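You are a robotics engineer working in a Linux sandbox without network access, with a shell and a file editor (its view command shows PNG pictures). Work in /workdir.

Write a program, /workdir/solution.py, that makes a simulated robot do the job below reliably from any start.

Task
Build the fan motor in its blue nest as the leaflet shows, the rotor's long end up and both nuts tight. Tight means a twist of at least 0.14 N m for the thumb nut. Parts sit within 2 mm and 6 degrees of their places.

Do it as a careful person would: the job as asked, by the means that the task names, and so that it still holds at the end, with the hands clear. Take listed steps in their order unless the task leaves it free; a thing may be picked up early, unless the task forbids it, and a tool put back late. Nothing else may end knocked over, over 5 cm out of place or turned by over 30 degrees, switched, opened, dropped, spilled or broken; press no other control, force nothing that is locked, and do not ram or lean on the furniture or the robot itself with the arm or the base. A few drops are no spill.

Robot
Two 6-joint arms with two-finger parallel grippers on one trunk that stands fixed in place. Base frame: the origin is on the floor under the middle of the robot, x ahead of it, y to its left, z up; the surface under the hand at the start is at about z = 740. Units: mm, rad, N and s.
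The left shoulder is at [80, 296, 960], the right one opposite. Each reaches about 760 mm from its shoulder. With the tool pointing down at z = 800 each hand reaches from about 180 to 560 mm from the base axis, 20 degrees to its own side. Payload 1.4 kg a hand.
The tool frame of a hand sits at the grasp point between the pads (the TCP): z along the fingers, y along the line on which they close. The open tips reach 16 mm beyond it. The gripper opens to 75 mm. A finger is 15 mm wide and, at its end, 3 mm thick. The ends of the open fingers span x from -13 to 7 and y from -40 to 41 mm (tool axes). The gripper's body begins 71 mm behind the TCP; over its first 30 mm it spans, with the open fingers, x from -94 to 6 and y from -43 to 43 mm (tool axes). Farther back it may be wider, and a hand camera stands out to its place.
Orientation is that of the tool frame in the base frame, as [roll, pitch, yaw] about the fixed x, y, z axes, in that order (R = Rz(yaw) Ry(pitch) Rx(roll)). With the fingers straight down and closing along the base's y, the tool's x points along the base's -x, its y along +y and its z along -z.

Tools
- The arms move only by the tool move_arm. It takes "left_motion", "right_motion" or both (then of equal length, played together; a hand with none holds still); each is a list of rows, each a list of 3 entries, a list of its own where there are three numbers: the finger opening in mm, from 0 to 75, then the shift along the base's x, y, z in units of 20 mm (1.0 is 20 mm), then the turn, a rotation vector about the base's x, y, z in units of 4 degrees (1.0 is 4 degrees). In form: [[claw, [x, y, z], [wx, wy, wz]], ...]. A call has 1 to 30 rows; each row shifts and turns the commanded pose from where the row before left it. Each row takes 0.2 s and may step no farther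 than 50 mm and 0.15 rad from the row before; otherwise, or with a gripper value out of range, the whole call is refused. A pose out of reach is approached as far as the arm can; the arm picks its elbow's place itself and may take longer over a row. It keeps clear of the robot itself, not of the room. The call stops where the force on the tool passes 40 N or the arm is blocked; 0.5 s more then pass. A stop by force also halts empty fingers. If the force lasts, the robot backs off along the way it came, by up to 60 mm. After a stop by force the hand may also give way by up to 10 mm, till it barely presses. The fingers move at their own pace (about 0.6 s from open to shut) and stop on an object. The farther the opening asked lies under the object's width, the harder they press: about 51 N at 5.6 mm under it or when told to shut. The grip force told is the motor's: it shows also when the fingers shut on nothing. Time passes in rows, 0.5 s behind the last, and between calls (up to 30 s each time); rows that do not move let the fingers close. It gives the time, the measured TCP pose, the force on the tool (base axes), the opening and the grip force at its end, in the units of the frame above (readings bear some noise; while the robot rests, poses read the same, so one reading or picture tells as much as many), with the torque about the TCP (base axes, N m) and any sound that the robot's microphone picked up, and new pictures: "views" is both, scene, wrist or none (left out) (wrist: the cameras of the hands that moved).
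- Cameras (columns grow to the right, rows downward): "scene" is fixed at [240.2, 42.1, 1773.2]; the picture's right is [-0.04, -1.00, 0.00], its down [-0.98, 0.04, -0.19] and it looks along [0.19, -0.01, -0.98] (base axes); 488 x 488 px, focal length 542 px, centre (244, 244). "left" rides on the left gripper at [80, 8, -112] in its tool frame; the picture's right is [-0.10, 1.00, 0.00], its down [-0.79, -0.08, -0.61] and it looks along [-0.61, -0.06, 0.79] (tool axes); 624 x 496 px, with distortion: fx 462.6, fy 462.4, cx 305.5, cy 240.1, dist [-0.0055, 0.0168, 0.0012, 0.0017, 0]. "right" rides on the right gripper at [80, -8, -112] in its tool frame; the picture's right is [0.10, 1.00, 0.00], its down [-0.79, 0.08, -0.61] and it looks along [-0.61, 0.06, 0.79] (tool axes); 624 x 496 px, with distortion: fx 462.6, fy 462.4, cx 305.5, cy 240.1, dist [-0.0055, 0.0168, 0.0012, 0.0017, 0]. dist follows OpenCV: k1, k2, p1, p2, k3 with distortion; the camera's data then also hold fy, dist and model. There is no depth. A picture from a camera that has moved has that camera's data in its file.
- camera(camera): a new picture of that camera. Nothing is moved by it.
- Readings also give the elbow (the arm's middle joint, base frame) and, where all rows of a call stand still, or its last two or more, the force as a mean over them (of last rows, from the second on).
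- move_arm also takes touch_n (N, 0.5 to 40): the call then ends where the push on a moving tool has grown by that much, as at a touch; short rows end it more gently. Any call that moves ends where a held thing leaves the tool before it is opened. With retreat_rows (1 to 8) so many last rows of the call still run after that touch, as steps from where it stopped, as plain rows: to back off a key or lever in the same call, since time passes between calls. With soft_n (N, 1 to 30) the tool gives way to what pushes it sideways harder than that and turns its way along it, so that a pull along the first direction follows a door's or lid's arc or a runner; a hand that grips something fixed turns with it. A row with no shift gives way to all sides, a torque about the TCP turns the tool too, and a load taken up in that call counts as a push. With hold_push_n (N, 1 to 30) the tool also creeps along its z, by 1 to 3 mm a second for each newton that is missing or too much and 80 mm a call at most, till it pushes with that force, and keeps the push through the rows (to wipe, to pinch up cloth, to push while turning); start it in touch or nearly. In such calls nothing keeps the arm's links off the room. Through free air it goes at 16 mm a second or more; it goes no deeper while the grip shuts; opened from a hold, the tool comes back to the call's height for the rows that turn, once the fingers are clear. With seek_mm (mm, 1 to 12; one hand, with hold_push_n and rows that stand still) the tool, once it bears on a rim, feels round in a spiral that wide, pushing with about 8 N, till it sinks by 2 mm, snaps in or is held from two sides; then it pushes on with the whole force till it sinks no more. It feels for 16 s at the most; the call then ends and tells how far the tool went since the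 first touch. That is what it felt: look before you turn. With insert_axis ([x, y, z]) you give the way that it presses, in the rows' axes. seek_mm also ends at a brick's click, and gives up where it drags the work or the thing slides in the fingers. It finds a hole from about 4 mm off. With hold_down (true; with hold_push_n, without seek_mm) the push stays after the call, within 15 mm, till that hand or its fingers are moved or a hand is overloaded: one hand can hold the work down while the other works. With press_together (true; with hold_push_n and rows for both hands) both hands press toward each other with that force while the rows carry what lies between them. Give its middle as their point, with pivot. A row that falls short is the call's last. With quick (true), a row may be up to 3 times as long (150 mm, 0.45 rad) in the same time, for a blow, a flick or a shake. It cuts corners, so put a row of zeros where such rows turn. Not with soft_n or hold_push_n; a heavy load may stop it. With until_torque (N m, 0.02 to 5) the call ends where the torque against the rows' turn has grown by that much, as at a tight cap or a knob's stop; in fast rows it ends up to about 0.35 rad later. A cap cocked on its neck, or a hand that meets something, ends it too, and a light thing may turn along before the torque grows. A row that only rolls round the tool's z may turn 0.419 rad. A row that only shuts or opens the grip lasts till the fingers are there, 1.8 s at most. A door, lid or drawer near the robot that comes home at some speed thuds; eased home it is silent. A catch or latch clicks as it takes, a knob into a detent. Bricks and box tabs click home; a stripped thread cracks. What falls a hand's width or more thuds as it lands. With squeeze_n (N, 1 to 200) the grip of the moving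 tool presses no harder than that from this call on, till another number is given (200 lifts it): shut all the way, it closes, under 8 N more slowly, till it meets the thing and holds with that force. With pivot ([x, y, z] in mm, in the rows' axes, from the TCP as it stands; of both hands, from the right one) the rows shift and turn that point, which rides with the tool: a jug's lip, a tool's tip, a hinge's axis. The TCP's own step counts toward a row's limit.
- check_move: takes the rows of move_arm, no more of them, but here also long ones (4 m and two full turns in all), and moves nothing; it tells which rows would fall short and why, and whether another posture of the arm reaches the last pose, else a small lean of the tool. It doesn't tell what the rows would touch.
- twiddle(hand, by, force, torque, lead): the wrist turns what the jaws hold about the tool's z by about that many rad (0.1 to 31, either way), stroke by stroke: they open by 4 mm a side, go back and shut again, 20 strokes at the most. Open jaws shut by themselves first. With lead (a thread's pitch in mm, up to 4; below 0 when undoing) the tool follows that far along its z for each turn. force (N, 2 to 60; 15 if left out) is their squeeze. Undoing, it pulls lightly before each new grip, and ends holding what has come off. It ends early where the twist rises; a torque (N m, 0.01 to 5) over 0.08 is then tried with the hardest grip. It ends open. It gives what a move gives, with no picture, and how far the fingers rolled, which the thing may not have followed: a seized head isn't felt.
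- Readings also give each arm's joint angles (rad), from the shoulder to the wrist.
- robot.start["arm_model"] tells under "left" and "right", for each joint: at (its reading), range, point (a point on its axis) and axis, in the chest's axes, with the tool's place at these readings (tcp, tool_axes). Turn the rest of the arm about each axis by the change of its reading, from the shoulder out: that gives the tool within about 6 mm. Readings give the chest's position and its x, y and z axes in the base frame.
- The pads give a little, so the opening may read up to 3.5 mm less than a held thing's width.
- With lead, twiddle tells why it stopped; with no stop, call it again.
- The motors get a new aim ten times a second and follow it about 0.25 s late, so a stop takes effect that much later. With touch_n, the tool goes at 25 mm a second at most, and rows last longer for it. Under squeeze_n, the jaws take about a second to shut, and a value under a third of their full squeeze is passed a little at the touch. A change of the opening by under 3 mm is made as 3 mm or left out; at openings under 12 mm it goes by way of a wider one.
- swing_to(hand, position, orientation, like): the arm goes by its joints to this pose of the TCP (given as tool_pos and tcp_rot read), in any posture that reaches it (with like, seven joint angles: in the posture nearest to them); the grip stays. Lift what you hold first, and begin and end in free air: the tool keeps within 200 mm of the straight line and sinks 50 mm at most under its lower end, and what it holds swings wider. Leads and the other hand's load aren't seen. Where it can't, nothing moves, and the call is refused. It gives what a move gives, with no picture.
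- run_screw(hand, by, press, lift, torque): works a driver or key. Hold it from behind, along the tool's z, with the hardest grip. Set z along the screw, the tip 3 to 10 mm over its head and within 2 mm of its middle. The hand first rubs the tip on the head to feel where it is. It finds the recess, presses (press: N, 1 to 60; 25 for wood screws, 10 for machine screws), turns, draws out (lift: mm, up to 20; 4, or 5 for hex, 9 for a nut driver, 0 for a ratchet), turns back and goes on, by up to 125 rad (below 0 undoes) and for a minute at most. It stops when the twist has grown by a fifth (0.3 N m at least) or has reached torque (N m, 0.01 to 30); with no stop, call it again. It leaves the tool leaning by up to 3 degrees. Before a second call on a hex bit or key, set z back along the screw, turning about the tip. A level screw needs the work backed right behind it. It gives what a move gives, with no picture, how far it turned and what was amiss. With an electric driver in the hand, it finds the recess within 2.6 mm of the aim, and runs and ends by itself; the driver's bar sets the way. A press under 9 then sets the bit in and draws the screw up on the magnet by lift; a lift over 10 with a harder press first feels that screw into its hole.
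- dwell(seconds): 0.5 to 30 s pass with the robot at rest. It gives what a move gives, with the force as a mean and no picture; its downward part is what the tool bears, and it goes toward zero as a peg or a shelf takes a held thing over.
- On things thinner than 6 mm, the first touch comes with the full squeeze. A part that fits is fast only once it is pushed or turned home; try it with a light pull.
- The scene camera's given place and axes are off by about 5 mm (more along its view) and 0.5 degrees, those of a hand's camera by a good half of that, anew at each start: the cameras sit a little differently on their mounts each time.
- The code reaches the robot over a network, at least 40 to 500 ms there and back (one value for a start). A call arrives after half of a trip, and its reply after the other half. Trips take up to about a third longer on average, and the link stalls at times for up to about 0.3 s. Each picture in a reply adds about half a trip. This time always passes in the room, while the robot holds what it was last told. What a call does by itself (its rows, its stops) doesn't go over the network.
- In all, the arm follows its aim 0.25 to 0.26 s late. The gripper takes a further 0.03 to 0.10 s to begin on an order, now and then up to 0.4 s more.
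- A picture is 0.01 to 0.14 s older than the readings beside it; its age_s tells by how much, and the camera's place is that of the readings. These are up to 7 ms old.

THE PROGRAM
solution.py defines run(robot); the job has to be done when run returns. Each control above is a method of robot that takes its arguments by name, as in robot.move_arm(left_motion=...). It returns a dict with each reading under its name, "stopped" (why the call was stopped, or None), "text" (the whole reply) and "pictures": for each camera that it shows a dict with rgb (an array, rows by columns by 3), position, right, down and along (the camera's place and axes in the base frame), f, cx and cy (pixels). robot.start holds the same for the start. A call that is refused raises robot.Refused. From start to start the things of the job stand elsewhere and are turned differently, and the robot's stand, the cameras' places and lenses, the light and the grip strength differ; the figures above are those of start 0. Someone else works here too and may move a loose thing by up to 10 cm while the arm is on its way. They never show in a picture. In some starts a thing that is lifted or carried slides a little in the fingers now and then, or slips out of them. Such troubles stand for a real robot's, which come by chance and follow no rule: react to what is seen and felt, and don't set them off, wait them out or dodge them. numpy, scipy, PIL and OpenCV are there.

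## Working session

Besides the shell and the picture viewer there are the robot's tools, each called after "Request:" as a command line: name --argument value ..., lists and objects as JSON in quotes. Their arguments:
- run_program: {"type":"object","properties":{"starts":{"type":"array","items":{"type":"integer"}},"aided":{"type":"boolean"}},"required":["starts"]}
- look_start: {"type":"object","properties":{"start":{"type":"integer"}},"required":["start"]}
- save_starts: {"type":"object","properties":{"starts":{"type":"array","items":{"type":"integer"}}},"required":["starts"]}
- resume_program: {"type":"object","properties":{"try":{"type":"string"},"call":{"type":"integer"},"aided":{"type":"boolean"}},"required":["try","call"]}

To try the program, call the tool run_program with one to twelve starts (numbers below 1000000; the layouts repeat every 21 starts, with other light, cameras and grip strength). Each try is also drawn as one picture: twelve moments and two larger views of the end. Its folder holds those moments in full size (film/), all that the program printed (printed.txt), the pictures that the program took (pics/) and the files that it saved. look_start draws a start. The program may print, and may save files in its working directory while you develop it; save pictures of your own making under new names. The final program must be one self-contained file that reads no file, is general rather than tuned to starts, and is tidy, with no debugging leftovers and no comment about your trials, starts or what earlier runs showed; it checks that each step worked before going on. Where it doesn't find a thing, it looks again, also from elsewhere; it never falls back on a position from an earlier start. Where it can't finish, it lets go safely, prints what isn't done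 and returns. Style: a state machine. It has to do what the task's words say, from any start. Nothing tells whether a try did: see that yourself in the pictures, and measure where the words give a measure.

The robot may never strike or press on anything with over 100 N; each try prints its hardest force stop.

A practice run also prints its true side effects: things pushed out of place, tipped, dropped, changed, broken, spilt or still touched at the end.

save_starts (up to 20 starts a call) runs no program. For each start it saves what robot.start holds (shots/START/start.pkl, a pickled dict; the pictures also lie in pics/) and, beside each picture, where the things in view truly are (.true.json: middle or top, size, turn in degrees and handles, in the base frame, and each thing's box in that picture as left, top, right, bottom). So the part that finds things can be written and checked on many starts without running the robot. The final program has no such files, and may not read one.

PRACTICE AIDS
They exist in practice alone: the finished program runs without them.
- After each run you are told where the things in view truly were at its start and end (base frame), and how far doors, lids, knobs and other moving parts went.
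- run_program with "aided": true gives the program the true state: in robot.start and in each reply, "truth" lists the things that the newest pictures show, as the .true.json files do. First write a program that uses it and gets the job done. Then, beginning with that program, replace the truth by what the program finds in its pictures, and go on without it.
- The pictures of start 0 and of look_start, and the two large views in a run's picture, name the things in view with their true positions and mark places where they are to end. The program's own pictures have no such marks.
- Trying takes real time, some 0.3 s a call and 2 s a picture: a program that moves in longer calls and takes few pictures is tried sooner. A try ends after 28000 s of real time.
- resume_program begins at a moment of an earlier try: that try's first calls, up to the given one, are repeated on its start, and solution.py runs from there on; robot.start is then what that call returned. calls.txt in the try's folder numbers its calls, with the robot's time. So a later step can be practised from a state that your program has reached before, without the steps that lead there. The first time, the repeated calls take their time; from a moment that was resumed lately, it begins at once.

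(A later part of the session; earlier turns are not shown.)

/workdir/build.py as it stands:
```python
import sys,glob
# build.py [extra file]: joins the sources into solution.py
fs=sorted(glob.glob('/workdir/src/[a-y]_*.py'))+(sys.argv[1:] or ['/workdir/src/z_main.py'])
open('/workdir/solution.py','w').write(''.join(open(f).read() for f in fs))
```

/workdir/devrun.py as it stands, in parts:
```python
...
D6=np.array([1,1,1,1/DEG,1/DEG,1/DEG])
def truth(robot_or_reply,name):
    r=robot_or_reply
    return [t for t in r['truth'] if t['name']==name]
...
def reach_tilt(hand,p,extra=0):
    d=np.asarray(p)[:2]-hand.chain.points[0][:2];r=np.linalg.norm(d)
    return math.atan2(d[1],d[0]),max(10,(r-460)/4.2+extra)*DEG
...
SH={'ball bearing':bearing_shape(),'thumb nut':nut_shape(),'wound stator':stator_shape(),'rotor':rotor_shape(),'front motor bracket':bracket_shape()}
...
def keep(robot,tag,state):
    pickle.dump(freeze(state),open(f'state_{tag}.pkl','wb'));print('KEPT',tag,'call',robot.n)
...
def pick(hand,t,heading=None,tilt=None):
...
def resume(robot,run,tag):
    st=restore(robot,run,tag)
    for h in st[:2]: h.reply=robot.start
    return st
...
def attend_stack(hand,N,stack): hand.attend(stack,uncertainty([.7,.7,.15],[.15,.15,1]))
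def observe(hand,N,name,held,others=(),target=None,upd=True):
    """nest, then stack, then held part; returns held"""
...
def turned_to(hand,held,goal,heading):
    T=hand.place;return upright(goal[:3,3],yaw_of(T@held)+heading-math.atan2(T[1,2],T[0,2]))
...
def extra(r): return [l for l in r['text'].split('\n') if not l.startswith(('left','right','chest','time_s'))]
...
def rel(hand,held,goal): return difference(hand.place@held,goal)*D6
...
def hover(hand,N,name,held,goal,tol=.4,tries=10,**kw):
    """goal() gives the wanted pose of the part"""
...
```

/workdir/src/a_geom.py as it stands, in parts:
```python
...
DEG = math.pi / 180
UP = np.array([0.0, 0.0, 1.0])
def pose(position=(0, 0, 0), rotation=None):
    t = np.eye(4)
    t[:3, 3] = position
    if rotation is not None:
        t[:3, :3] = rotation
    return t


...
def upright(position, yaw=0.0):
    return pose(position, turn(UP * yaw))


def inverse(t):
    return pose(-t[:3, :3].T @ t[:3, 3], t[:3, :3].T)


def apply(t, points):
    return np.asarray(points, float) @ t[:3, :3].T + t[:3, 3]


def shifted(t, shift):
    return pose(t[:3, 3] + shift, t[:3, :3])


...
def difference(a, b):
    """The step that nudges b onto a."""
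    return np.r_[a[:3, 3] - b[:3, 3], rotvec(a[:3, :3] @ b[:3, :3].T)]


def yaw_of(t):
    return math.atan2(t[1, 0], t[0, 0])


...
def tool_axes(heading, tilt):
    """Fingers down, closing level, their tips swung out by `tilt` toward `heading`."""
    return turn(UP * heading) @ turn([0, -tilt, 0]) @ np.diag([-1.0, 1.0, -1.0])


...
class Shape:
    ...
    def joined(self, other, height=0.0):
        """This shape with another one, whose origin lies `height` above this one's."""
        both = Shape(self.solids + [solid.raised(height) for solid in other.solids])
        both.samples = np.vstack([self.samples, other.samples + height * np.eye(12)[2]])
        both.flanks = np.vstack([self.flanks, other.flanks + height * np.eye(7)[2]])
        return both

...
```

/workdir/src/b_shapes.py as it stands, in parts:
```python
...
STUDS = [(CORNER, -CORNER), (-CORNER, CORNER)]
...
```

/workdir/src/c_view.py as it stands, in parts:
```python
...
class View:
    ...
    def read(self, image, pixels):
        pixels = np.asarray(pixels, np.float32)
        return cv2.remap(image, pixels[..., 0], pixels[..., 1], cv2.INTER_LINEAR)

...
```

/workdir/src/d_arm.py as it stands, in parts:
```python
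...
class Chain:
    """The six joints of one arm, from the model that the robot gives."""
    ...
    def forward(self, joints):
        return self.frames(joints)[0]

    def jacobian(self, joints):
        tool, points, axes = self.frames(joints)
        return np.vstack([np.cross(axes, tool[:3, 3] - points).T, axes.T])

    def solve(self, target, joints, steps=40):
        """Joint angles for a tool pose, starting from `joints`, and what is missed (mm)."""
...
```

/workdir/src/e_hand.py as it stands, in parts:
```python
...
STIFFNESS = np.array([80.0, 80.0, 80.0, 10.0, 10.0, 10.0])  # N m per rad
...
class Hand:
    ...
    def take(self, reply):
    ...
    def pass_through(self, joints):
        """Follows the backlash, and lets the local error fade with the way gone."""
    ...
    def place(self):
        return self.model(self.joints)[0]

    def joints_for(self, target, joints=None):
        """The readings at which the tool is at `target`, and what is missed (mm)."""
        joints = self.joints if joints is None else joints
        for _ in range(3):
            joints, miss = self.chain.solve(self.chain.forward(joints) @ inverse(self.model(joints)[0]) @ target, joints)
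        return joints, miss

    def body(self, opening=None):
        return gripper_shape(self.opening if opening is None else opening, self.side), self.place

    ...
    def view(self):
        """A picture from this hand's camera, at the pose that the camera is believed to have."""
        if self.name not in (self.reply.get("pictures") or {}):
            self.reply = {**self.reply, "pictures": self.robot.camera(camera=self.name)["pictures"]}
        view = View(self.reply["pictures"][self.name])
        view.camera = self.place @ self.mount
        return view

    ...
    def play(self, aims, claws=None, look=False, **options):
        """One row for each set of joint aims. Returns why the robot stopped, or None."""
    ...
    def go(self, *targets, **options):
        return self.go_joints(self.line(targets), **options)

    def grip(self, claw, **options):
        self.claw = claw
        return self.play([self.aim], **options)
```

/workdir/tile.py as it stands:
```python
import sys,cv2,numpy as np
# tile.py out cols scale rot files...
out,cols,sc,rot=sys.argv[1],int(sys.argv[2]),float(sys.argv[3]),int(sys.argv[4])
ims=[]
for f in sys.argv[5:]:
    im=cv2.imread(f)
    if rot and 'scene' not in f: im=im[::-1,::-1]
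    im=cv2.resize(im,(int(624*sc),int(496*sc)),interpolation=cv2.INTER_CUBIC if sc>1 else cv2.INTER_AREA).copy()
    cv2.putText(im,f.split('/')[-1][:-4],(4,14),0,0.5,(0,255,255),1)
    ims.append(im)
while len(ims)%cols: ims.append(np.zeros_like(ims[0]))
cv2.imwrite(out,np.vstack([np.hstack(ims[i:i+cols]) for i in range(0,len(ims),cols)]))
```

View /workdir/tmp/t.png

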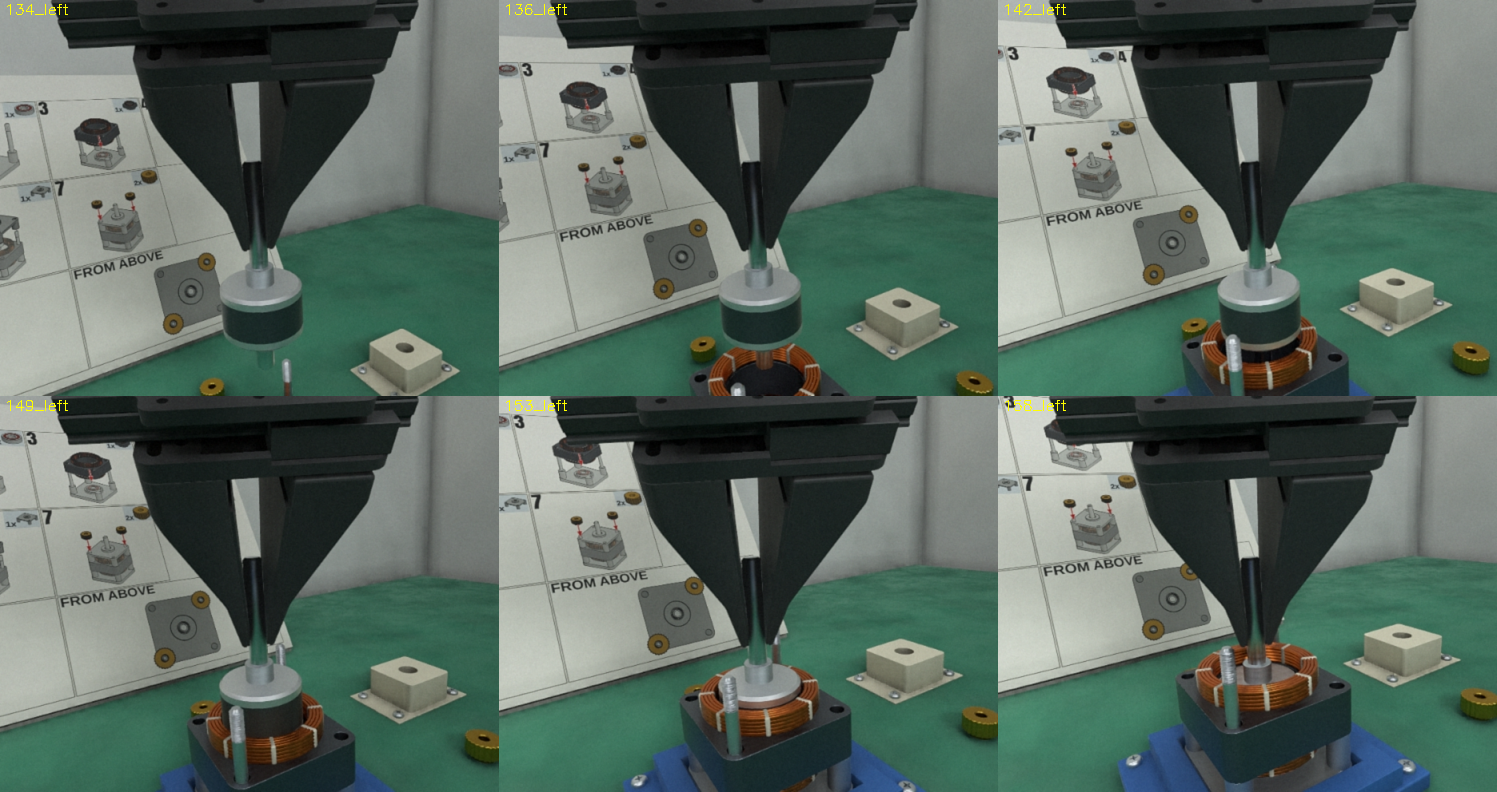

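```bash
cd /workdir; cat > exp9.py <<'EOF'
def main(robot):
    L,R,tr,N,held=resume(robot,'019_start0','ro3');name='rotor'
    ST=REAR.joined(SH['wound stator'],22);SR=ST.joined(SH['rotor'],10)
    L.go(shifted(L.place,UP*0.5))
    L.load=0;L.grip(30,look=True);L.droop[:]=[0,.005,0,.005,0,0];L.free=True
    hd,tl=reach_tilt(L,N[:3,3]);u=np.array([math.cos(hd),math.sin(hd),0])
    L.go(shifted(L.place,-u*30+UP*10),pace=10,look=True)
    shots=[]
    for dh,back,up in ((0,70,90),(.5,70,90),(-.5,70,90),(0,40,125)):
        u=np.array([math.cos(hd+dh),math.sin(hd+dh),0])
        L.go(pose(N[:3,3]-u*back+UP*up,tool_axes(hd+dh,tl*.8)),claw=75,look=True)
        observe(L,N,None,None,target=SR);v=L.view();print(L.last,difference(L.subject,N)*D6)
        shots.append((L.reply['pictures']['left'],v.camera,L.subject,L.body()[1],L.opening))
    pickle.dump(shots,open('shots.pkl','wb'))
    stack=L.subject
    keep(robot,'ro4',(L,R,tr,N,stack))
    name='ball bearing'
    t=[t for t in tr if t['name']==name and t['centre'][0]<400][0]
    held=pick(L,t,tilt=tl)
    attend_stack(L,N,stack)
    G=lambda z:turned_to(L,held,L.subject@pose([0,0,z]),hd)
    L.go(shifted(L.place,UP*120),G(120)@inverse(held),look=True)
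    held=observe(L,N,name,held,target=SR);print(L.last,rel(L,held,G(120)))
    held=hover(L,N,name,held,lambda:G(106),target=SR,tries=4)
    keep(robot,'b2',(L,R,tr,N,held))
EOF
python build.py devrun.py exp9.py
```

```text
(no output)
```

Request:
resume_program --try "019_start0" --call 122 --aided true

```text
start 0: the program ran to its end; ended at 257 s after 23 calls; force stops 0; side effects: mo bearing a is still touched; picture: runs/020_start0/film.png
truly, at the start (base frame, mm): ball bearing middle [375.0, 290.0, 743.0], turned 59.0 degrees; ball bearing middle [471.0, 242.0, 743.0], turned 153.0 degrees; wound stator middle [564.0, 305.0, 758.0], turned -24.0 degrees; rotor middle [667.0, 159.0, 786.0], turned -28.0 degrees; front motor bracket middle [454.0, -231.0, 752.0], turned 71.0 degrees; thumb nut middle [640.0, 85.0, 746.0], turned -143.0 degrees; thumb nut middle [513.0, -36.0, 746.0], turned 20.0 degrees; rear motor bracket middle [535.0, 90.0, 783.0], turned -90.0 degrees
truly, at the end (base frame, mm): ball bearing middle [535.0, 90.0, 850.0], turned 38.0 degrees; wound stator middle [536.0, 90.0, 780.0], turned 0.0 degrees; rotor middle [535.0, 90.0, 796.0], turned -39.0 degrees; front motor bracket middle [454.0, -231.0, 752.0], turned 71.0 degrees; thumb nut middle [640.0, 85.0, 746.0], turned -143.0 degrees; thumb nut middle [513.0, -36.0, 746.0], turned 20.0 degrees; rear motor bracket middle [535.0, 90.0, 783.0], turned -90.0 degrees; motor leaflet middle [810.0, 169.0, 873.0], turned -88.0 degrees
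(0.81, 0.87, 0) [ 0.41 -0.25  0.53 -0.02 -0.06  0.2 ]
(0.89, 0.87, 0) [ 0.56 -0.43  0.47 -0.04 -0.02  0.33]
(0.83, 0.86, 0) [ 0.57 -0.34  0.42 -0.12  0.03  0.25]
(0.87, 0.81, 0) [ 0.34 -0.36  0.43 -0.05 -0.03  0.26]
KEPT ro4 call 7
  see 0.95 164 [-0.53  0.55  0.05 -0.   -0.02  0.  ] [374.45 290.56 740.  ]
  see 0.95 164 [ 0.25  0.27  0.11 -0.02 -0.03 -0.01] [374.56 290.78 740.  ]
  see 0.97 164 [ 0.02 -0.16 -0.01 -0.   -0.04  0.  ] [374.56 290.75 740.  ]
  miss [-1.17 -0.21  2.68 -0.07  0.25 -0.11]
  see 0.95 164 [-0.08  0.11 -0.09  0.01 -0.03 -0.  ] [374.51 290.78 740.  ]
  miss [ 1.92  0.4   0.88  0.18 -0.34 -0.02]
  see 0.95 164 [ 0.02 -0.28 -0.02 -0.01 -0.03 -0.01] [374.58 290.78 740.  ]
  miss [-1.39  0.2  -0.68  0.02  0.4   0.12]
  see 0.97 164 [ 0.   -0.19  0.05 -0.01 -0.02  0.  ] [374.55 290.73 740.  ]
  miss [-0.07 -0.44  1.   -0.21  0.01 -0.09]
  closed 20.8 51.2 [-0.18 -0.17 -0.29 -0.76  0.43 -1.34]
  held 0.96 148 change [ 0.47 -0.52 -0.22 -0.05 -0.25  0.01] at [ 5.83  0.   20.07] open 20.8
  held 0.96 148 change [ 0.12 -0.01 -0.19  0.05  0.07 -0.01] at [ 5.95 -0.01 19.88] open 20.8
  lift miss [-0.08  1.08 -2.69  1.1   0.04 -0.11]
  lift miss [-0.1  -0.04 -0.98 -4.26  0.05  0.06]
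  lift miss [ 0.13  2.54 -2.4   5.96  0.01  0.09]
  lift miss [-0.05 -5.04  4.92 -4.94  0.02  1.59]
  droop change [-1.    0.48 -2.37  1.46  0.   -1.  ] JtF [ 0.    2.93  2.15  0.3   0.02 -0.01] [1.0, 0.5, 1.8]
(0.77, 0.76, 0.94) [-3.47  6.01 -1.49  0.05  0.1   0.58]
   hover [  3.46  -6.01 -12.48  -0.07  -0.1   -0.62] (0.79, 0.76, 0.94)
   hover [ 0.19 -0.24  2.31 -0.13 -0.2  -0.27] (0.77, 0.79, 0.94)
   hover [ 0.46  0.32  2.66 -0.05 -0.42  0.49] (0.8, 0.75, 0.92)
   hover [ 0.36  0.06 -0.17 -0.03  0.07 -0.48] (0.77, 0.76, 0.92)
KEPT b2 call 23
```

```bash
cd /workdir; ls runs/020_start0/pics/*.png | wc -l; python tile.py tmp/t.png 3 0.9 1 $(ls runs/020_start0/pics/*.png | awk 'NR==3||NR==4||NR==5||NR==6||NR==16||NR==18'); tail -1 runs/020_start0/calls.txt
```

```text
19
145 256.9 s move_arm
```

View /workdir/tmp/t.png

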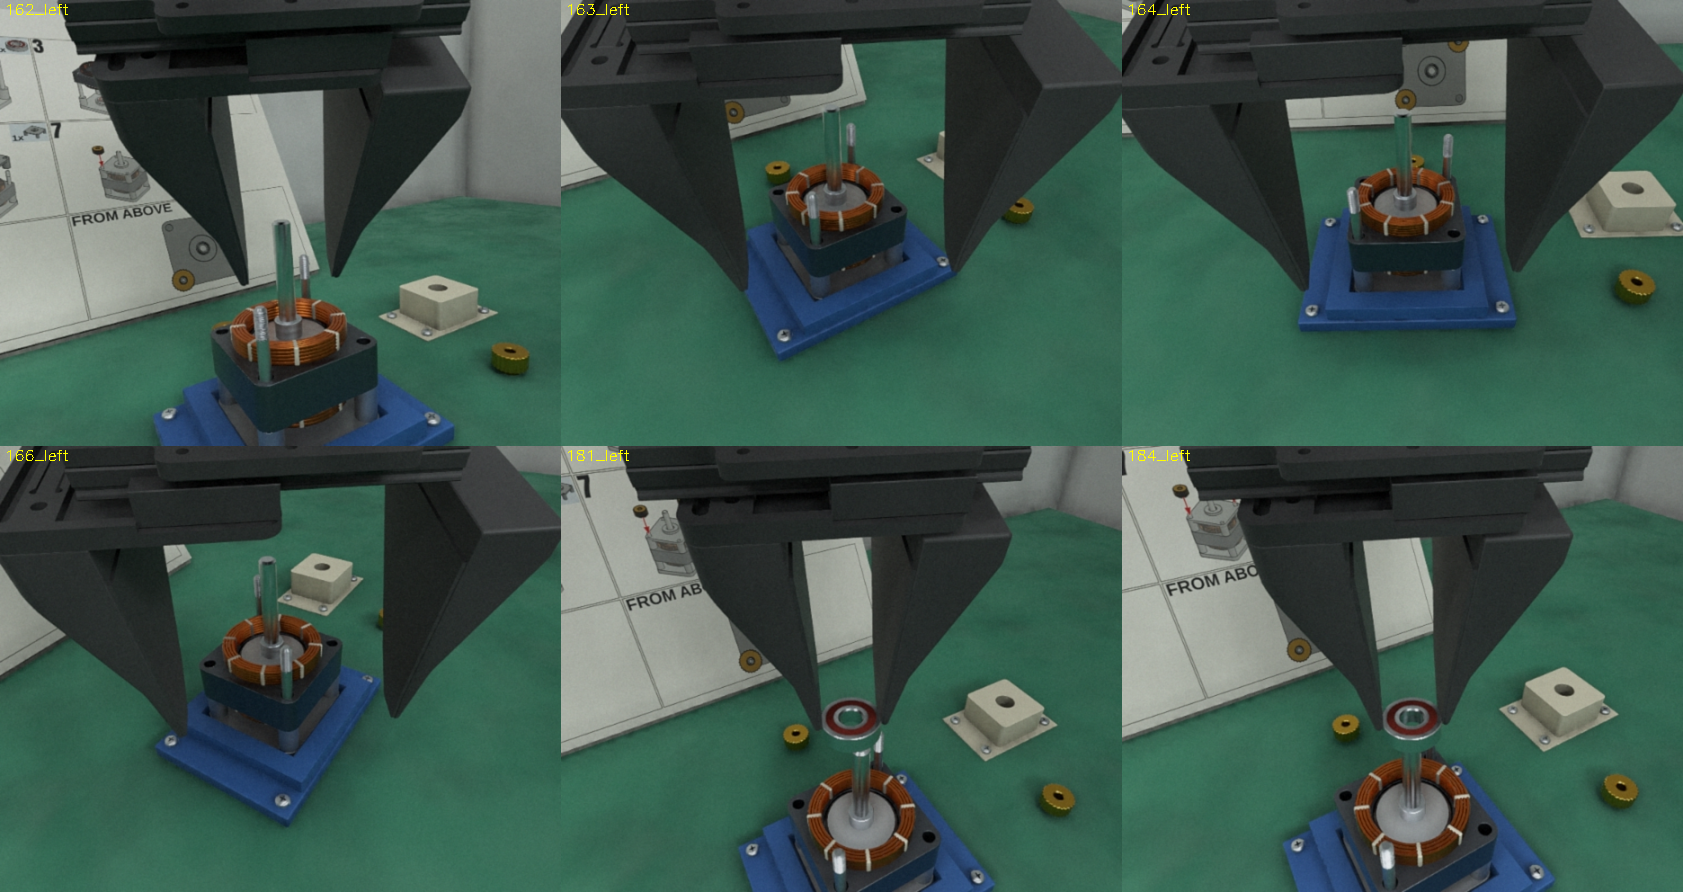

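```bash
cd /workdir; cat > exp10.py <<'EOF'
def main(robot):
    L,R,tr,N,held=resume(robot,'020_start0','b2');name='ball bearing'
    ST=REAR.joined(SH['wound stator'],22);SR=ST.joined(SH['rotor'],10)
    hd,tl=reach_tilt(L,N[:3,3])
    G=lambda z,off=(0,0):shifted(turned_to(L,held,L.subject@pose([0,0,z]),hd),[*off,0])
    rng=np.random.default_rng(0)
    for i in range(12):
        off=rng.uniform(-1.2,1.2,2)*(0<i<9)
        L.free=True;L.go(G(109,off)@inverse(held),pace=6,look=True);held=observe(L,N,name,held,target=SR)
        L.go(G(105,off)@inverse(held),pace=3,look=True);held=observe(L,N,name,held,target=SR);a=rel(L,held,G(103))
        L.free=False;L.go(shifted(L.place,UP*(-a[2]-6)),pace=1.5,look=True);held=observe(L,N,name,held,target=SR);b=rel(L,held,G(103))
        print('from',a,'to',b,L.last,L.reply['left_ft_force'])
        if i>=8 and b[2]<-3: break
        L.go(shifted(L.place,UP*12),pace=3)
    keep(robot,'b2on',(L,R,tr,N,held))
    for z in (90,80,72,68,64,60,56,52):
        st=L.go(G(z)@inverse(held),pace=3,look=True);held=observe(L,N,name,held,target=SR)
        print(z,st,rel(L,held,G(0)),L.last,L.reply['left_ft_force'],extra(L.reply)[1:],[(t['centre'],t['foot_top_z']) for t in truth(L.reply,name)])
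    keep(robot,'b2dn',(L,R,tr,N,held))
EOF
python build.py devrun.py exp10.py
```

```text
(no output)
```

Request:
resume_program --try "020_start0" --call 145 --aided true

```text
start 0: the program ran to its end; ended at 359 s after 47 calls; force stops 0; side effects: mo bearing a is still touched; picture: runs/021_start0/film.png
truly, at the start (base frame, mm): ball bearing middle [375.0, 290.0, 743.0], turned 59.0 degrees; ball bearing middle [471.0, 242.0, 743.0], turned 153.0 degrees; wound stator middle [564.0, 305.0, 758.0], turned -24.0 degrees; rotor middle [667.0, 159.0, 786.0], turned -28.0 degrees; front motor bracket middle [454.0, -231.0, 752.0], turned 71.0 degrees; thumb nut middle [640.0, 85.0, 746.0], turned -143.0 degrees; thumb nut middle [513.0, -36.0, 746.0], turned 20.0 degrees; rear motor bracket middle [535.0, 90.0, 783.0], turned -90.0 degrees
truly, at the end (base frame, mm): ball bearing middle [536.0, 90.0, 802.0], turned 39.0 degrees; wound stator middle [536.0, 90.0, 780.0], turned 0.0 degrees; rotor middle [536.0, 90.0, 796.0], turned -39.0 degrees; front motor bracket middle [454.0, -231.0, 752.0], turned 71.0 degrees; thumb nut middle [640.0, 85.0, 746.0], turned -143.0 degrees; thumb nut middle [513.0, -36.0, 746.0], turned 20.0 degrees; rear motor bracket middle [535.0, 90.0, 783.0], turned -90.0 degrees; motor leaflet middle [810.0, 169.0, 873.0], turned -88.0 degrees
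from [ 0.61 -0.47  4.6  -0.01 -0.04 -0.38] to [ 3.   -1.49 -1.02 -0.16 -0.41 -0.18] (0.75, 0.74, 0.92) [8.8, -4.2, 2.7]
from [-1.34 -1.42 -0.58  0.22  0.37  0.12] to [ 0.85 -2.43 -0.84  0.02 -0.47  0.77] (0.78, 0.79, 0.91) [7.1, -1.8, 2.0]
from [-1.02 -1.27  0.91  0.07  0.15 -0.27] to [ 0.38 -1.45 -4.94  0.02 -0.05 -0.06] (0.78, 0.77, 0.91) [0.5, 0.4, 2.0]
from [ 0.89  0.39  4.65 -0.03 -0.12  0.47] to [ 0.32  0.5  -9.02  0.22  0.27  0.71] (0.75, 0.74, 0.94) [-3.4, 1.7, -1.0]
from [-0.93  1.57  5.22  0.08 -0.04 -0.17] to [ 0.11  1.05 -8.84  0.2  -0.03  0.2 ] (0.78, 0.74, 0.92) [-6.4, 3.4, -0.3]
from [ 0.56  0.7   1.12  0.2   0.31 -0.24] to [ 3.3  -0.78 -1.12 -0.16 -0.27 -0.47] (0.74, 0.76, 0.93) [7.7, -4.1, 3.9]
from [ 0.55 -1.64  2.27  0.03  0.19  0.36] to [ 1.38 -2.22 -1.12 -0.08  0.03  0.23] (0.78, 0.77, 0.91) [-8.3, 3.3, -1.1]
from [ 0.02 -0.97  1.87  0.23  0.25  0.14] to [ 0.36 -1.13 -7.41  0.2   0.15  0.18] (0.77, 0.75, 0.92) [3.0, -1.0, 1.9]
from [ 2.74  0.03  4.87 -0.37 -0.51 -0.3 ] to [ 5.43 -1.45 -0.82 -0.47 -0.97  0.12] (0.71, 0.77, 0.92) [-1.3, 0.2, 3.5]
from [-0.59  0.    1.51 -0.16  0.12 -0.04] to [ 0.36 -0.4  -4.93 -0.17  0.14 -0.18] (0.74, 0.77, 0.91) [1.3, -0.4, 1.1]
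KEPT b2on call 39
90 None [-0.29 -0.92 89.91 -0.13 -0.14  0.8 ] (0.76, 0.76, 0.94) [6.7, -3.1, 0.5] [] [([535.0, 90.0, 834.0], [830.0, 838.0])]
80 None [-0.57 -0.04 80.97  0.19 -0.04  1.1 ] (0.82, 0.78, 0.98) [-3.4, 1.0, 0.6] [] [([534.0, 90.0, 825.0], [822.0, 829.0])]
72 None [ 0.64 -0.61 76.6   0.27 -0.35  1.08] (0.77, 0.81, 0.97) [0.5, -0.6, 1.9] [] [([536.0, 90.0, 821.0], [817.0, 824.0])]
68 None [ 0.31 -0.28 67.4   0.32 -0.19  0.11] (0.79, 0.81, 0.93) [2.3, -2.7, 0.9] [] [([535.0, 90.0, 811.0], [808.0, 815.0])]
64 None [ 0.35 -0.39 64.29  0.4  -0.14  0.34] (0.8, 0.83, 0.94) [1.0, -1.6, 0.8] [] [([535.0, 90.0, 808.0], [805.0, 812.0])]
60 None [ 0.19 -0.27 59.3  -0.2  -0.14 -2.01] (0.77, 0.83, 0.94) [0.4, -1.5, 0.0] [] [([535.0, 90.0, 803.0], [800.0, 807.0])]
56 None [ 0.54 -0.45 58.56 -0.2  -0.09 -0.18] (0.78, 0.83, 0.98) [1.9, -0.3, 1.2] [] [([536.0, 90.0, 803.0], [799.0, 806.0])]
52 None [ 0.82 -0.49 58.04 -0.14 -0.16  0.35] (0.79, 0.81, 0.99) [4.3, -1.1, 4.7] [] [([536.0, 90.0, 802.0], [798.0, 806.0])]
KEPT b2dn call 47
```

```bash
cd /workdir; cat runs/021_start0/printed.txt | head -14; tail -1 runs/021_start0/calls.txt
```

```text
from [ 0.61 -0.47  4.6  -0.01 -0.04 -0.38] to [ 3.   -1.49 -1.02 -0.16 -0.41 -0.18] (0.75, 0.74, 0.92) [8.8, -4.2, 2.7]
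from [-1.34 -1.42 -0.58  0.22  0.37  0.12] to [ 0.85 -2.43 -0.84  0.02 -0.47  0.77] (0.78, 0.79, 0.91) [7.1, -1.8, 2.0]
from [-1.02 -1.27  0.91  0.07  0.15 -0.27] to [ 0.38 -1.45 -4.94  0.02 -0.05 -0.06] (0.78, 0.77, 0.91) [0.5, 0.4, 2.0]
from [ 0.89  0.39  4.65 -0.03 -0.12  0.47] to [ 0.32  0.5  -9.02  0.22  0.27  0.71] (0.75, 0.74, 0.94) [-3.4, 1.7, -1.0]
from [-0.93  1.57  5.22  0.08 -0.04 -0.17] to [ 0.11  1.05 -8.84  0.2  -0.03  0.2 ] (0.78, 0.74, 0.92) [-6.4, 3.4, -0.3]
from [ 0.56  0.7   1.12  0.2   0.31 -0.24] to [ 3.3  -0.78 -1.12 -0.16 -0.27 -0.47] (0.74, 0.76, 0.93) [7.7, -4.1, 3.9]
from [ 0.55 -1.64  2.27  0.03  0.19  0.36] to [ 1.38 -2.22 -1.12 -0.08  0.03  0.23] (0.78, 0.77, 0.91) [-8.3, 3.3, -1.1]
from [ 0.02 -0.97  1.87  0.23  0.25  0.14] to [ 0.36 -1.13 -7.41  0.2   0.15  0.18] (0.77, 0.75, 0.92) [3.0, -1.0, 1.9]
from [ 2.74  0.03  4.87 -0.37 -0.51 -0.3 ] to [ 5.43 -1.45 -0.82 -0.47 -0.97  0.12] (0.71, 0.77, 0.92) [-1.3, 0.2, 3.5]
from [-0.59  0.    1.51 -0.16  0.12 -0.04] to [ 0.36 -0.4  -4.93 -0.17  0.14 -0.18] (0.74, 0.77, 0.91) [1.3, -0.4, 1.1]
KEPT b2on call 39
90 None [-0.29 -0.92 89.91 -0.13 -0.14  0.8 ] (0.76, 0.76, 0.94) [6.7, -3.1, 0.5] [] [([535.0, 90.0, 834.0], [830.0, 838.0])]
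80 None [-0.57 -0.04 80.97  0.19 -0.04  1.1 ] (0.82, 0.78, 0.98) [-3.4, 1.0, 0.6] [] [([534.0, 90.0, 825.0], [822.0, 829.0])]
72 None [ 0.64 -0.61 76.6   0.27 -0.35  1.08] (0.77, 0.81, 0.97) [0.5, -0.6, 1.9] [] [([536.0, 90.0, 821.0], [817.0, 824.0])]
192 359.3 s move_arm
```

```bash
cd /workdir; cat > exp11.py <<'EOF'
def main(robot):
    L,R,tr,N,held=resume(robot,'021_start0','b2dn');name='front motor bracket'
    ST=REAR.joined(SH['wound stator'],22);SR=ST.joined(SH['rotor'],10);SB=SR.joined(SH['ball bearing'],58.7)
    L.go(shifted(L.place,UP*0.5))
    L.load=0;L.grip(32,look=True);L.free=True
    L.go(shifted(L.place,UP*65),pace=10,look=True);stack=L.subject
    L.go(pose([300,400,980],tool_axes(0,.2)),claw=75)
    R.take(L.reply)
    t=[t for t in tr if t['name']==name][0]
    hd,tl=reach_tilt(R,N[:3,3]);print(hd/DEG,tl/DEG)
    held=pick(R,t,tilt=tl)
    attend_stack(R,N,stack)
    T=R.place;dh=yaw_of(T@held)-math.atan2(T[1,2],T[0,2]);k=round((hd+dh)/(math.pi/2));print('k',k,'heading',(k*math.pi/2-dh)/DEG)
    G=lambda z,off=(0,0):shifted(R.subject@upright([0,0,z],k*math.pi/2),[*off,0])
    R.go(shifted(R.place,UP*110),G(112)@inverse(held),look=True)
    held=observe(R,N,name,held,target=SB);print(R.last,rel(R,held,G(112)))
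    held=hover(R,N,name,held,lambda:G(94),target=SB,tries=4)
    keep(robot,'br',(L,R,tr,N,held,k))
    for z in (88,84,81):
        st=R.go(G(z)@inverse(held),pace=3,look=True);held=observe(R,N,name,held,target=SB)
        print(z,st,rel(R,held,G(0)),R.last,R.reply['right_ft_force'],extra(R.reply)[1:],[(t['centre'],t['foot_top_z']) for t in truth(R.reply,name)])
    keep(robot,'br2',(L,R,tr,N,held,k))
    R.free=False
    for z in (74,66,58,54,50,46,42):
        st=R.go(G(z)@inverse(held),pace=2,look=True);held=observe(R,N,name,held,target=SB)
        print(z,st,rel(R,held,G(0)),R.last,R.reply['right_ft_force'],extra(R.reply)[1:],[(t['centre'],t['foot_top_z']) for t in truth(R.reply,name)])
    keep(robot,'br3',(L,R,tr,N,held,k))
EOF
python build.py devrun.py exp11.py
```

```text
(no output)
```

Request:
resume_program --try "021_start0" --call 192 --aided true

```text
start 0: the program ran to its end; ended at 428 s after 32 calls; force stops 0; side effects: mo front is still touched; picture: runs/022_start0/film.png
truly, at the start (base frame, mm): ball bearing middle [375.0, 290.0, 743.0], turned 59.0 degrees; ball bearing middle [471.0, 242.0, 743.0], turned 153.0 degrees; wound stator middle [564.0, 305.0, 758.0], turned -24.0 degrees; rotor middle [667.0, 159.0, 786.0], turned -28.0 degrees; front motor bracket middle [454.0, -231.0, 752.0], turned 71.0 degrees; thumb nut middle [640.0, 85.0, 746.0], turned -143.0 degrees; thumb nut middle [513.0, -36.0, 746.0], turned 20.0 degrees; rear motor bracket middle [535.0, 90.0, 783.0], turned -90.0 degrees
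truly, at the end (base frame, mm): ball bearing middle [536.0, 91.0, 802.0], turned 38.0 degrees; wound stator middle [536.0, 91.0, 780.0], turned 0.0 degrees; rotor middle [536.0, 91.0, 796.0], turned -39.0 degrees; front motor bracket middle [536.0, 91.0, 803.0], turned 90.0 degrees; thumb nut middle [640.0, 85.0, 746.0], turned -143.0 degrees; thumb nut middle [513.0, -36.0, 746.0], turned 20.0 degrees; rear motor bracket middle [535.0, 91.0, 783.0], turned -90.0 degrees; motor leaflet middle [810.0, 169.0, 873.0], turned -88.0 degrees
0.04] [ 454.96 -230.58  740.01]
  miss [-0.01 -1.23 -1.41 -0.12  0.15 -0.24]
  see 0.88 312 [ 0.05 -0.33  0.29 -0.01 -0.02 -0.02] [ 455.38 -230.73  740.01]
  miss [-0.49  0.19 -1.24 -0.06  0.2  -0.03]
  see 0.89 313 [-0.08 -0.31 -0.   -0.01 -0.   -0.02] [ 455.44 -230.87  740.01]
  closed 57.1 51.3 [-1.77 -1.7   3.39 -1.58 -2.2  -2.04]
  held 0.87 292 change [-0.3   1.69 -0.27 -0.26 -0.3   0.61] at [ 8.81  0.1  26.56] open 57.1
  held 0.87 292 change [-0.12 -0.    0.17 -0.07 -0.01 -0.02] at [ 8.68  0.09 26.73] open 57.1
  lift miss [ 0.43  0.82 -0.15  4.63 -1.4   0.37]
  lift miss [-0.41  0.29 -0.03  0.92  0.02 -0.9 ]
  lift miss [ 0.25  8.03 -4.01  3.74 -2.92  0.84]
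  lift miss [-0.44  0.99 -0.17  2.37  1.98 -0.16]
  droop change [ 2.61  5.74 -1.23  8.31 -0.85  2.97] JtF [-0.    3.58  2.59  0.86 -0.3   0.01] [0.2, 0.4, 1.1]
k 1 heading -0.6994350239885192
(0.57, 0.74, 0.83) [ -8.29 -13.31 -20.29  -0.78   1.08   0.25]
   hover [ 8.21 13.43  2.42  0.55 -1.   -0.41] (0.6, 0.76, 0.83)
   hover [6.26 6.7  2.66 0.15 0.1  0.06] (0.65, 0.83, 0.83)
   hover [ 7.21  6.27  2.09  0.03  0.01 -0.04] (0.63, 0.85, 0.85)
   hover [ 5.58  6.24  2.69  0.07  0.65 -0.36] (0.63, 0.65, 0.84)
KEPT br call 22
88 None [-6.76 -3.09 87.98  1.96 -1.5  -0.39] (0.68, 0.87, 0.83) [5.3, 6.4, -1.6] [] [([528.0, 86.0, 840.0], [826.0, 854.0])]
84 None [-6.58 -4.24 86.53  1.51 -1.11  0.2 ] (0.66, 0.86, 0.83) [3.0, 3.3, 2.9] [] [([529.0, 85.0, 838.0], [825.0, 852.0])]
81 None [ 0.12 -0.22 50.49 -0.34  0.89  0.14] (0.66, 0.67, 0.85) [-2.7, 1.0, 4.1] [] [([536.0, 90.0, 802.0], [790.0, 815.0])]
KEPT br2 call 25
74 None [ 0.02 -0.43 50.9  -0.98  0.97 -0.04] (0.7, 0.73, 0.86) [3.3, 4.1, 0.7] [] [([536.0, 90.0, 803.0], [790.0, 815.0])]
66 None [ 0.16 -0.4  50.58 -0.98  1.01 -0.2 ] (0.67, 0.75, 0.86) [-3.2, -2.3, 6.7] [] [([536.0, 90.0, 803.0], [790.0, 815.0])]
58 None [ 0.03 -0.36 50.67 -0.98  0.54 -0.23] (0.67, 0.74, 0.86) [-4.7, -2.6, 8.5] [] [([536.0, 90.0, 803.0], [790.0, 815.0])]
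54 None [-0.01 -0.35 50.64 -0.9   0.55 -0.24] (0.67, 0.74, 0.86) [0.2, 2.5, 9.9] [] [([536.0, 91.0, 802.0], [790.0, 815.0])]
50 None [-0.09 -0.37 50.63 -0.94  0.61 -0.28] (0.66, 0.72, 0.86) [-7.1, -6.1, 8.6] [] [([536.0, 91.0, 802.0], [790.0, 815.0])]
46 None [-0.07 -0.36 50.53 -0.8   0.82 -0.35] (0.67, 0.74, 0.87) [-0.9, 2.9, 12.8] [] [([536.0, 91.0, 802.0], [790.0, 815.0])]
42 None [-0.22 -0.25 50.56 -0.85  0.83 -0.45] (0.67, 0.74, 0.87) [-5.4, -3.4, 12.7] [] [([536.0, 91.0, 803.0], [790.0, 815.0])]
KEPT br3 call 32
```

```bash
cd /workdir; cat runs/022_start0/printed.txt | head -28|cut -c1-150; tail -1 runs/022_start0/calls.txt;  ls runs/022_start0/pics/*.png | wc -l; python tile.py tmp/t.png 3 0.8 1 $(ls runs/022_start0/pics/*.png | tail -18 | awk 'NR==1||NR==4||NR==8||NR==11||NR==14||NR==18')
```

```text
39.37338357809336 36.77773041876649
  see 0.92 311 [-0.61 -2.33  2.08 -0.61  0.09  0.38] [ 453.5  -230.74  740.01]
  see 0.92 312 [ 0.57 -0.99 -0.05 -0.18  0.03 -0.07] [ 453.98 -230.44  740.01]
  see 0.89 312 [-0.89 -0.66 -0.49 -0.1   0.12 -0.03] [ 454.7  -229.33  740.  ]
  miss [ 0.95  0.75  4.15  0.05 -0.19  0.28]
  see 0.88 312 [ 0.66  0.95  0.82  0.14 -0.08  0.06] [ 455.14 -230.82  740.01]
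  miss [-1.46 -1.69 -0.61 -0.13  0.04 -0.26]
  see 0.88 312 [ 0.34  0.49  0.22  0.01 -0.05  0.04] [ 454.96 -230.58  740.01]
  miss [-0.01 -1.23 -1.41 -0.12  0.15 -0.24]
  see 0.88 312 [ 0.05 -0.33  0.29 -0.01 -0.02 -0.02] [ 455.38 -230.73  740.01]
  miss [-0.49  0.19 -1.24 -0.06  0.2  -0.03]
  see 0.89 313 [-0.08 -0.31 -0.   -0.01 -0.   -0.02] [ 455.44 -230.87  740.01]
  closed 57.1 51.3 [-1.77 -1.7   3.39 -1.58 -2.2  -2.04]
  held 0.87 292 change [-0.3   1.69 -0.27 -0.26 -0.3   0.61] at [ 8.81  0.1  26.56] open 57.1
  held 0.87 292 change [-0.12 -0.    0.17 -0.07 -0.01 -0.02] at [ 8.68  0.09 26.73] open 57.1
  lift miss [ 0.43  0.82 -0.15  4.63 -1.4   0.37]
  lift miss [-0.41  0.29 -0.03  0.92  0.02 -0.9 ]
  lift miss [ 0.25  8.03 -4.01  3.74 -2.92  0.84]
  lift miss [-0.44  0.99 -0.17  2.37  1.98 -0.16]
  droop change [ 2.61  5.74 -1.23  8.31 -0.85  2.97] JtF [-0.    3.58  2.59  0.86 -0.3   0.01] [0.2, 0.4, 1.1]
k 1 heading -0.6994350239885192
(0.57, 0.74, 0.83) [ -8.29 -13.31 -20.29  -0.78   1.08   0.25]
   hover [ 8.21 13.43  2.42  0.55 -1.   -0.41] (0.6, 0.76, 0.83)
   hover [6.26 6.7  2.66 0.15 0.1  0.06] (0.65, 0.83, 0.83)
   hover [ 7.21  6.27  2.09  0.03  0.01 -0.04] (0.63, 0.85, 0.85)
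   hover [ 5.58  6.24  2.69  0.07  0.65 -0.36] (0.63, 0.65, 0.84)
KEPT br call 22
88 None [-6.76 -3.09 87.98  1.96 -1.5  -0.39] (0.68, 0.87, 0.83) [5.3, 6.4, -1.6] [] [([528.0, 86.0, 840.0], [826.0, 854.0])]
224 428.2 s move_arm
27
```

View /workdir/tmp/t.png

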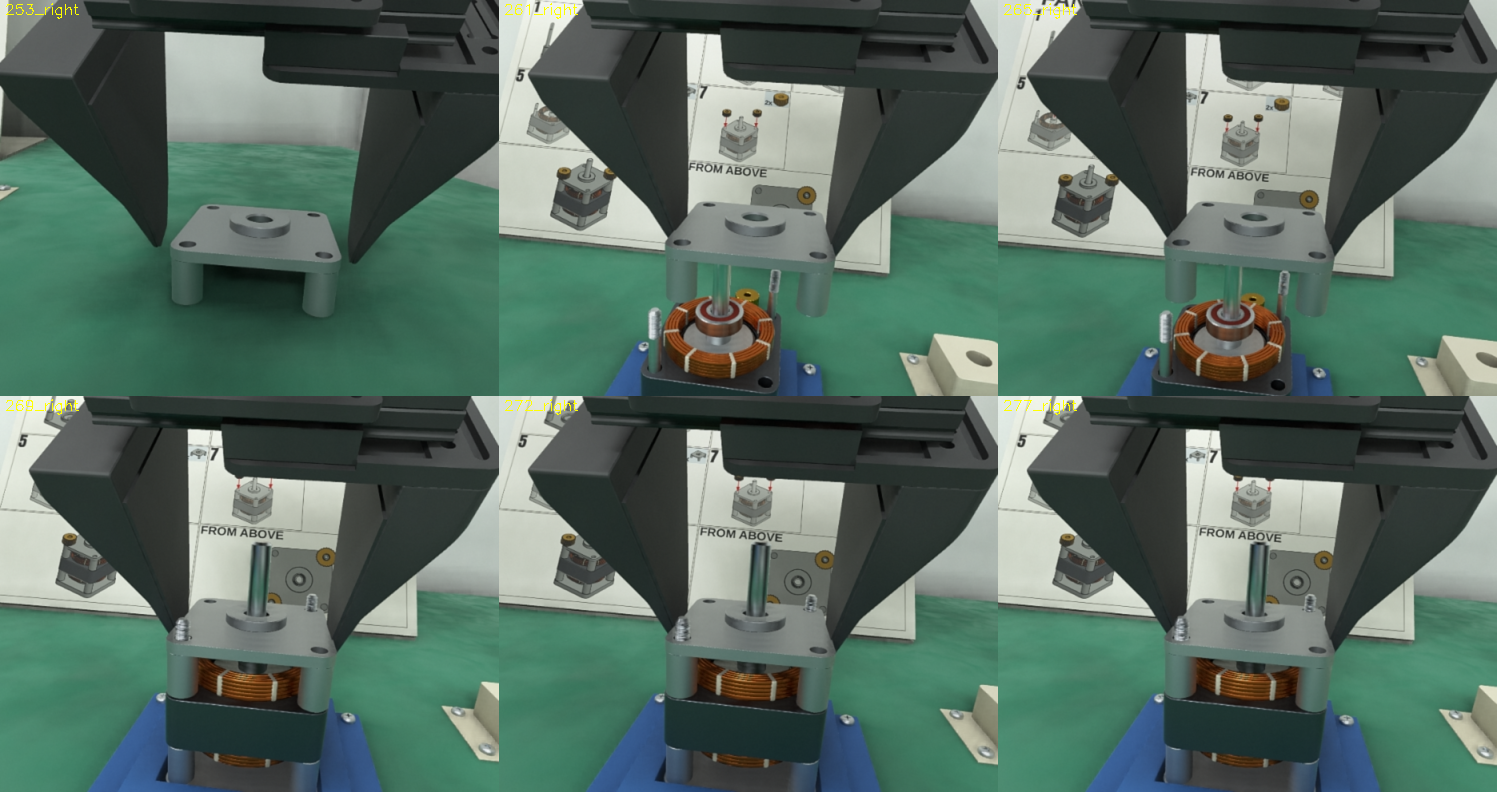

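```bash
cd /workdir; cat > an18.py <<'EOF'
exec(open('dev.py').read())
log=pickle.load(open('runs/022_start0/calls.pkl','rb'))
for i,(n,kw,r) in enumerate(log):
    if i>=15 and i<27 and 'right_tool_pos' in r: print(i,len(kw.get('right_motion',[])),r['right_tool_pos'],r['right_joint angles'],r['stopped'],[l for l in r['text'].split('\n') if not l.startswith(('left','right','chest','time_s'))])
EOF
python an18.py | cut -c1-420
```

```text
15 3 [440.6, -225.7, 801.3] [0.286, 0.384, 0.0, 2.224, -0.012, 1.911, 0.489] None []
16 3 [440.6, -227.6, 807.5] [0.281, 0.368, 0.0, 2.21, 0.024, 1.908, 0.487] None []
17 3 [439.4, -226.3, 798.6] [0.284, 0.393, 0.0, 2.218, -0.007, 1.911, 0.489] None []
18 14 [518.1, 82.5, 864.6] [0.766, 1.227, 0.0, 0.417, 1.018, 1.979, 0.627] None []
19 6 [519.8, 88.7, 865.1] [0.775, 1.262, 0.0, 0.351, 1.031, 1.99, 0.639] None []
20 3 [519.7, 88.6, 866.4] [0.773, 1.215, 0.0, 0.442, 0.981, 1.986, 0.637] None []
21 8 [521.8, 86.8, 863.3] [0.77, 1.211, 0.0, 0.464, 0.962, 1.99, 0.632] None []
22 4 [520.0, 85.2, 863.6] [0.77, 1.21, 0.0, 0.463, 0.974, 1.99, 0.639] None []
23 12 [521.2, 88.4, 861.5] [0.768, 1.122, 0.0, 0.653, 0.827, 1.976, 0.646] None []
24 15 [520.7, 87.4, 857.9] [0.768, 1.124, 0.0, 0.665, 0.82, 1.972, 0.635] None []
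25 17 [528.1, 93.1, 821.9] [0.768, 1.307, 0.0, 0.433, 0.897, 1.983, 0.635] None []
26 18 [528.2, 94.7, 824.2] [0.771, 1.356, 0.0, 0.326, 0.956, 1.99, 0.635] None []
```

```bash
cd /workdir; cat > an19.py <<'EOF'
exec(open('dev.py').read())
st=pickle.load(open('shots/0/start.pkl','rb'))
C={h:Chain(st,h) for h in('left','right')}
print(C['left'].limits.T, C['left'].points, C['left'].axes,C['left'].tool, C['left'].zero)
for nest in [(535,-10),(535,40),(535,90),(535,190),(585,-10)]:
  for s in STUDS:
    for h in C:
      c=C[h];p=np.array([nest[0]+s[0],nest[1]+s[1],740+76]);d=p[:2]-c.points[0][:2];hd=math.atan2(d[1],d[0]);out=[]
      if np.linalg.norm(d)>640: continue
      for tl in (10,20,30,40,50,60):
        ok=[]
        for sg in(1,-1):
          q=np.array([hd,0.8,1.2,0.5,1.57,0]);last=None
          for dh in np.arange(0,120,5)*sg:
            R=tool_axes(hd+dh*DEG,tl*DEG);q,m=c.solve(pose(p-R@[6.5,0,16.4],R),q)
            if m>.1 or q[2]<.6 or (np.minimum(q-c.limits[:,0],c.limits[:,1]-q)<.1).any(): break
            last=dh
          ok.append(last)
        out.append(ok[::-1] if ok[0] is not None else None)
      print(nest,s,h,round(np.linalg.norm(d)),[None if o is None else (int(o[0]),int(o[1])) for o in out])
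EOF
python an19.py
```

```text
[[-2.58 -1.54  0.03 -1.54  0.03 -2.06]
 [ 3.02  2.06  3.05  1.54  3.11  2.06]] [[  60.   300.2  919.1]
 [  79.6  296.1  960. ]
 [ 112.8  289.3 1221.8]
 [ 358.2  238.9 1251.1]
 [ 397.4  230.9 1177.4]
 [ 358.9  238.7 1141.8]] [[ 0.    0.   -1.  ]
 [ 0.2   0.98  0.  ]
 [ 0.2   0.98  0.  ]
 [ 0.2   0.98  0.  ]
 [ 0.98 -0.2   0.01]
 [-0.01  0.    1.  ]] [[  -1.     -0.      0.01  315.5 ]
 [  -0.      1.     -0.    238.1 ]
 [  -0.01   -0.     -1.   1010.6 ]
 [   0.      0.      0.      1.  ]] [0.2  0.13 1.57 1.44 1.57 0.2 ]
(535, -10) (23.25, -23.25) left 600 [None, None, (-10, 10), (-45, 45), (-55, 55), (-60, 60)]
(535, -10) (23.25, -23.25) right 565 [None, None, (-50, 50), (-60, 60), (-65, 65), (-70, 70)]
(535, -10) (-23.25, 23.25) left 535 [None, (-55, 55), (-70, 70), (-75, 75), (-75, 75), (-75, 75)]
(535, -10) (-23.25, 23.25) right 550 [None, (-30, 30), (-60, 60), (-70, 70), (-70, 70), (-70, 70)]
(535, 40) (23.25, -23.25) left 573 [None, None, (-45, 45), (-60, 60), (-65, 65), (-65, 65)]
(535, 40) (23.25, -23.25) right 590 [None, None, (-25, 25), (-50, 50), (-60, 60), (-65, 65)]
(535, 40) (-23.25, 23.25) left 510 [None, (-90, 90), (-85, 85), (-85, 85), (-80, 80), (-80, 80)]
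(535, 40) (-23.25, 23.25) right 580 [None, None, (-40, 40), (-55, 55), (-60, 60), (-65, 65)]
(535, 90) (23.25, -23.25) left 550 [None, (-25, 25), (-60, 60), (-70, 70), (-70, 70), (-70, 70)]
(535, 90) (23.25, -23.25) right 619 [None, None, None, (-35, 35), (-50, 50), (-55, 55)]
(535, 90) (-23.25, 23.25) left 489 [(-110, 110), (-105, 105), (-95, 95), (-90, 90), (-85, 85), (-80, 80)]
(535, 90) (-23.25, 23.25) right 612 [None, None, None, (-40, 40), (-50, 50), (-60, 60)]
(535, 190) (23.25, -23.25) left 516 [None, (-85, 85), (-85, 85), (-80, 80), (-80, 80), (-80, 80)]
(535, 190) (-23.25, 23.25) left 460 [(-110, 110), (-105, 105), (-100, 100), (-95, 95), (-90, 90), (-85, 85)]
(585, -10) (23.25, -23.25) right 610 [None, None, None, (-40, 40), (-55, 55), (-60, 60)]
(585, -10) (-23.25, 23.25) left 578 [None, None, (-40, 40), (-55, 55), (-65, 65), (-65, 65)]
(585, -10) (-23.25, 23.25) right 591 [None, None, (-25, 25), (-50, 50), (-60, 60), (-65, 65)]
```

```bash
cd /workdir; cat >> devrun.py <<'EOF'
def about(T,p,a): return pose(p)@upright([0,0,0],a)@pose(-np.asarray(p))@T
def follow(hand,targets,force=(0,0,0),claws=None,**kw):
    q=hand.joints;aims=[];sg=np.zeros(6)
    for T in targets:
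        q2=hand.joints_for(T,q)[0];d=q2-q;sg=np.clip(sg+d/1.5e-3,-1,1);q=q2
        aims.append(q-hand.droop+sg*hand.friction+hand.chain.jacobian(q)[:3].T@np.array(force,float)*1e-3/STIFFNESS);hand.pass_through(q)
    a0=hand.aim;d=difference(hand.chain.forward(aims[0]),hand.command)
    if np.linalg.norm(d[3:])>.14 or np.linalg.norm(d[:3])>45: aims=[(a0+aims[0])/2,*aims]
    return hand.play(aims,**kw)
def tz(r,name,near):
    t=min(truth(r,name),key=lambda t:np.linalg.norm(np.array(t['centre'][:2])-near[:2]),default=None)
    return t and (t['centre'],t['foot_top_z'],t['yaw'])
EOF
cat > exp12.py <<'EOF'
def main(robot):
    L,R,tr,N,held,k=resume(robot,'022_start0','br3');name='thumb nut'
    ST=REAR.joined(SH['wound stator'],22);SR=ST.joined(SH['rotor'],10);SB=SR.joined(SH['ball bearing'],58.7);SF=SB.joined(SH['front motor bracket'],50)
    R.go(shifted(R.place,UP*0.5));R.load=0;R.grip(75);R.free=True;stack=R.subject
    R.go(shifted(R.place,[-30,-20,25]),shifted(R.place,[-60,-40,90]),pace=20)
    R.go(pose([300,-400,980],tool_axes(0,.2)))
    L.take(R.reply)
    t=[t for t in tr if t['name']==name and t['centre'][0]<600][0]
    held=pick(L,t,tilt=35*DEG)
    attend_stack(L,N,stack)
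    s=STUDS[1];hd,tl=reach_tilt(L,apply(N,[*s,0]))
    G=lambda z,off=(0,0):shifted(turned_to(L,held,L.subject@pose([*s,z]),hd+50*DEG),[*off,0])
    L.go(shifted(L.place,UP*110),G(120)@inverse(held),look=True)
    held=observe(L,N,name,held,target=SF);print(L.last,rel(L,held,G(120)))
    L.go(G(95)@inverse(held),look=True,pace=15);held=observe(L,N,name,held,target=SF);print(L.last,rel(L,held,G(95)))
    held=hover(L,N,name,held,lambda:G(82),target=SF,tries=5)
    keep(robot,'n1',(L,R,tr,N,held))
    rng=np.random.default_rng(0)
    for i in range(10):
        off=rng.uniform(-1.2,1.2,2)*(0<i<7)
        L.free=True;L.go(G(85,off)@inverse(held),pace=6,look=True);held=observe(L,N,name,held,target=SF)
        L.go(G(80.5,off)@inverse(held),pace=3,look=True);held=observe(L,N,name,held,target=SF);a=rel(L,held,G(78.5))
        L.free=False;L.go(shifted(L.place,UP*(-a[2]-6)),pace=1.5,look=True);held=observe(L,N,name,held,target=SF);b=rel(L,held,G(78.5))
        print('from',a[:3],'to',b,L.last,L.reply['left_ft_force'],tz(L.reply,name,L.place[:3,3]))
        L.go(shifted(L.place,UP*12),pace=3)
EOF
python build.py devrun.py exp12.py
```

```text
(no output)
```

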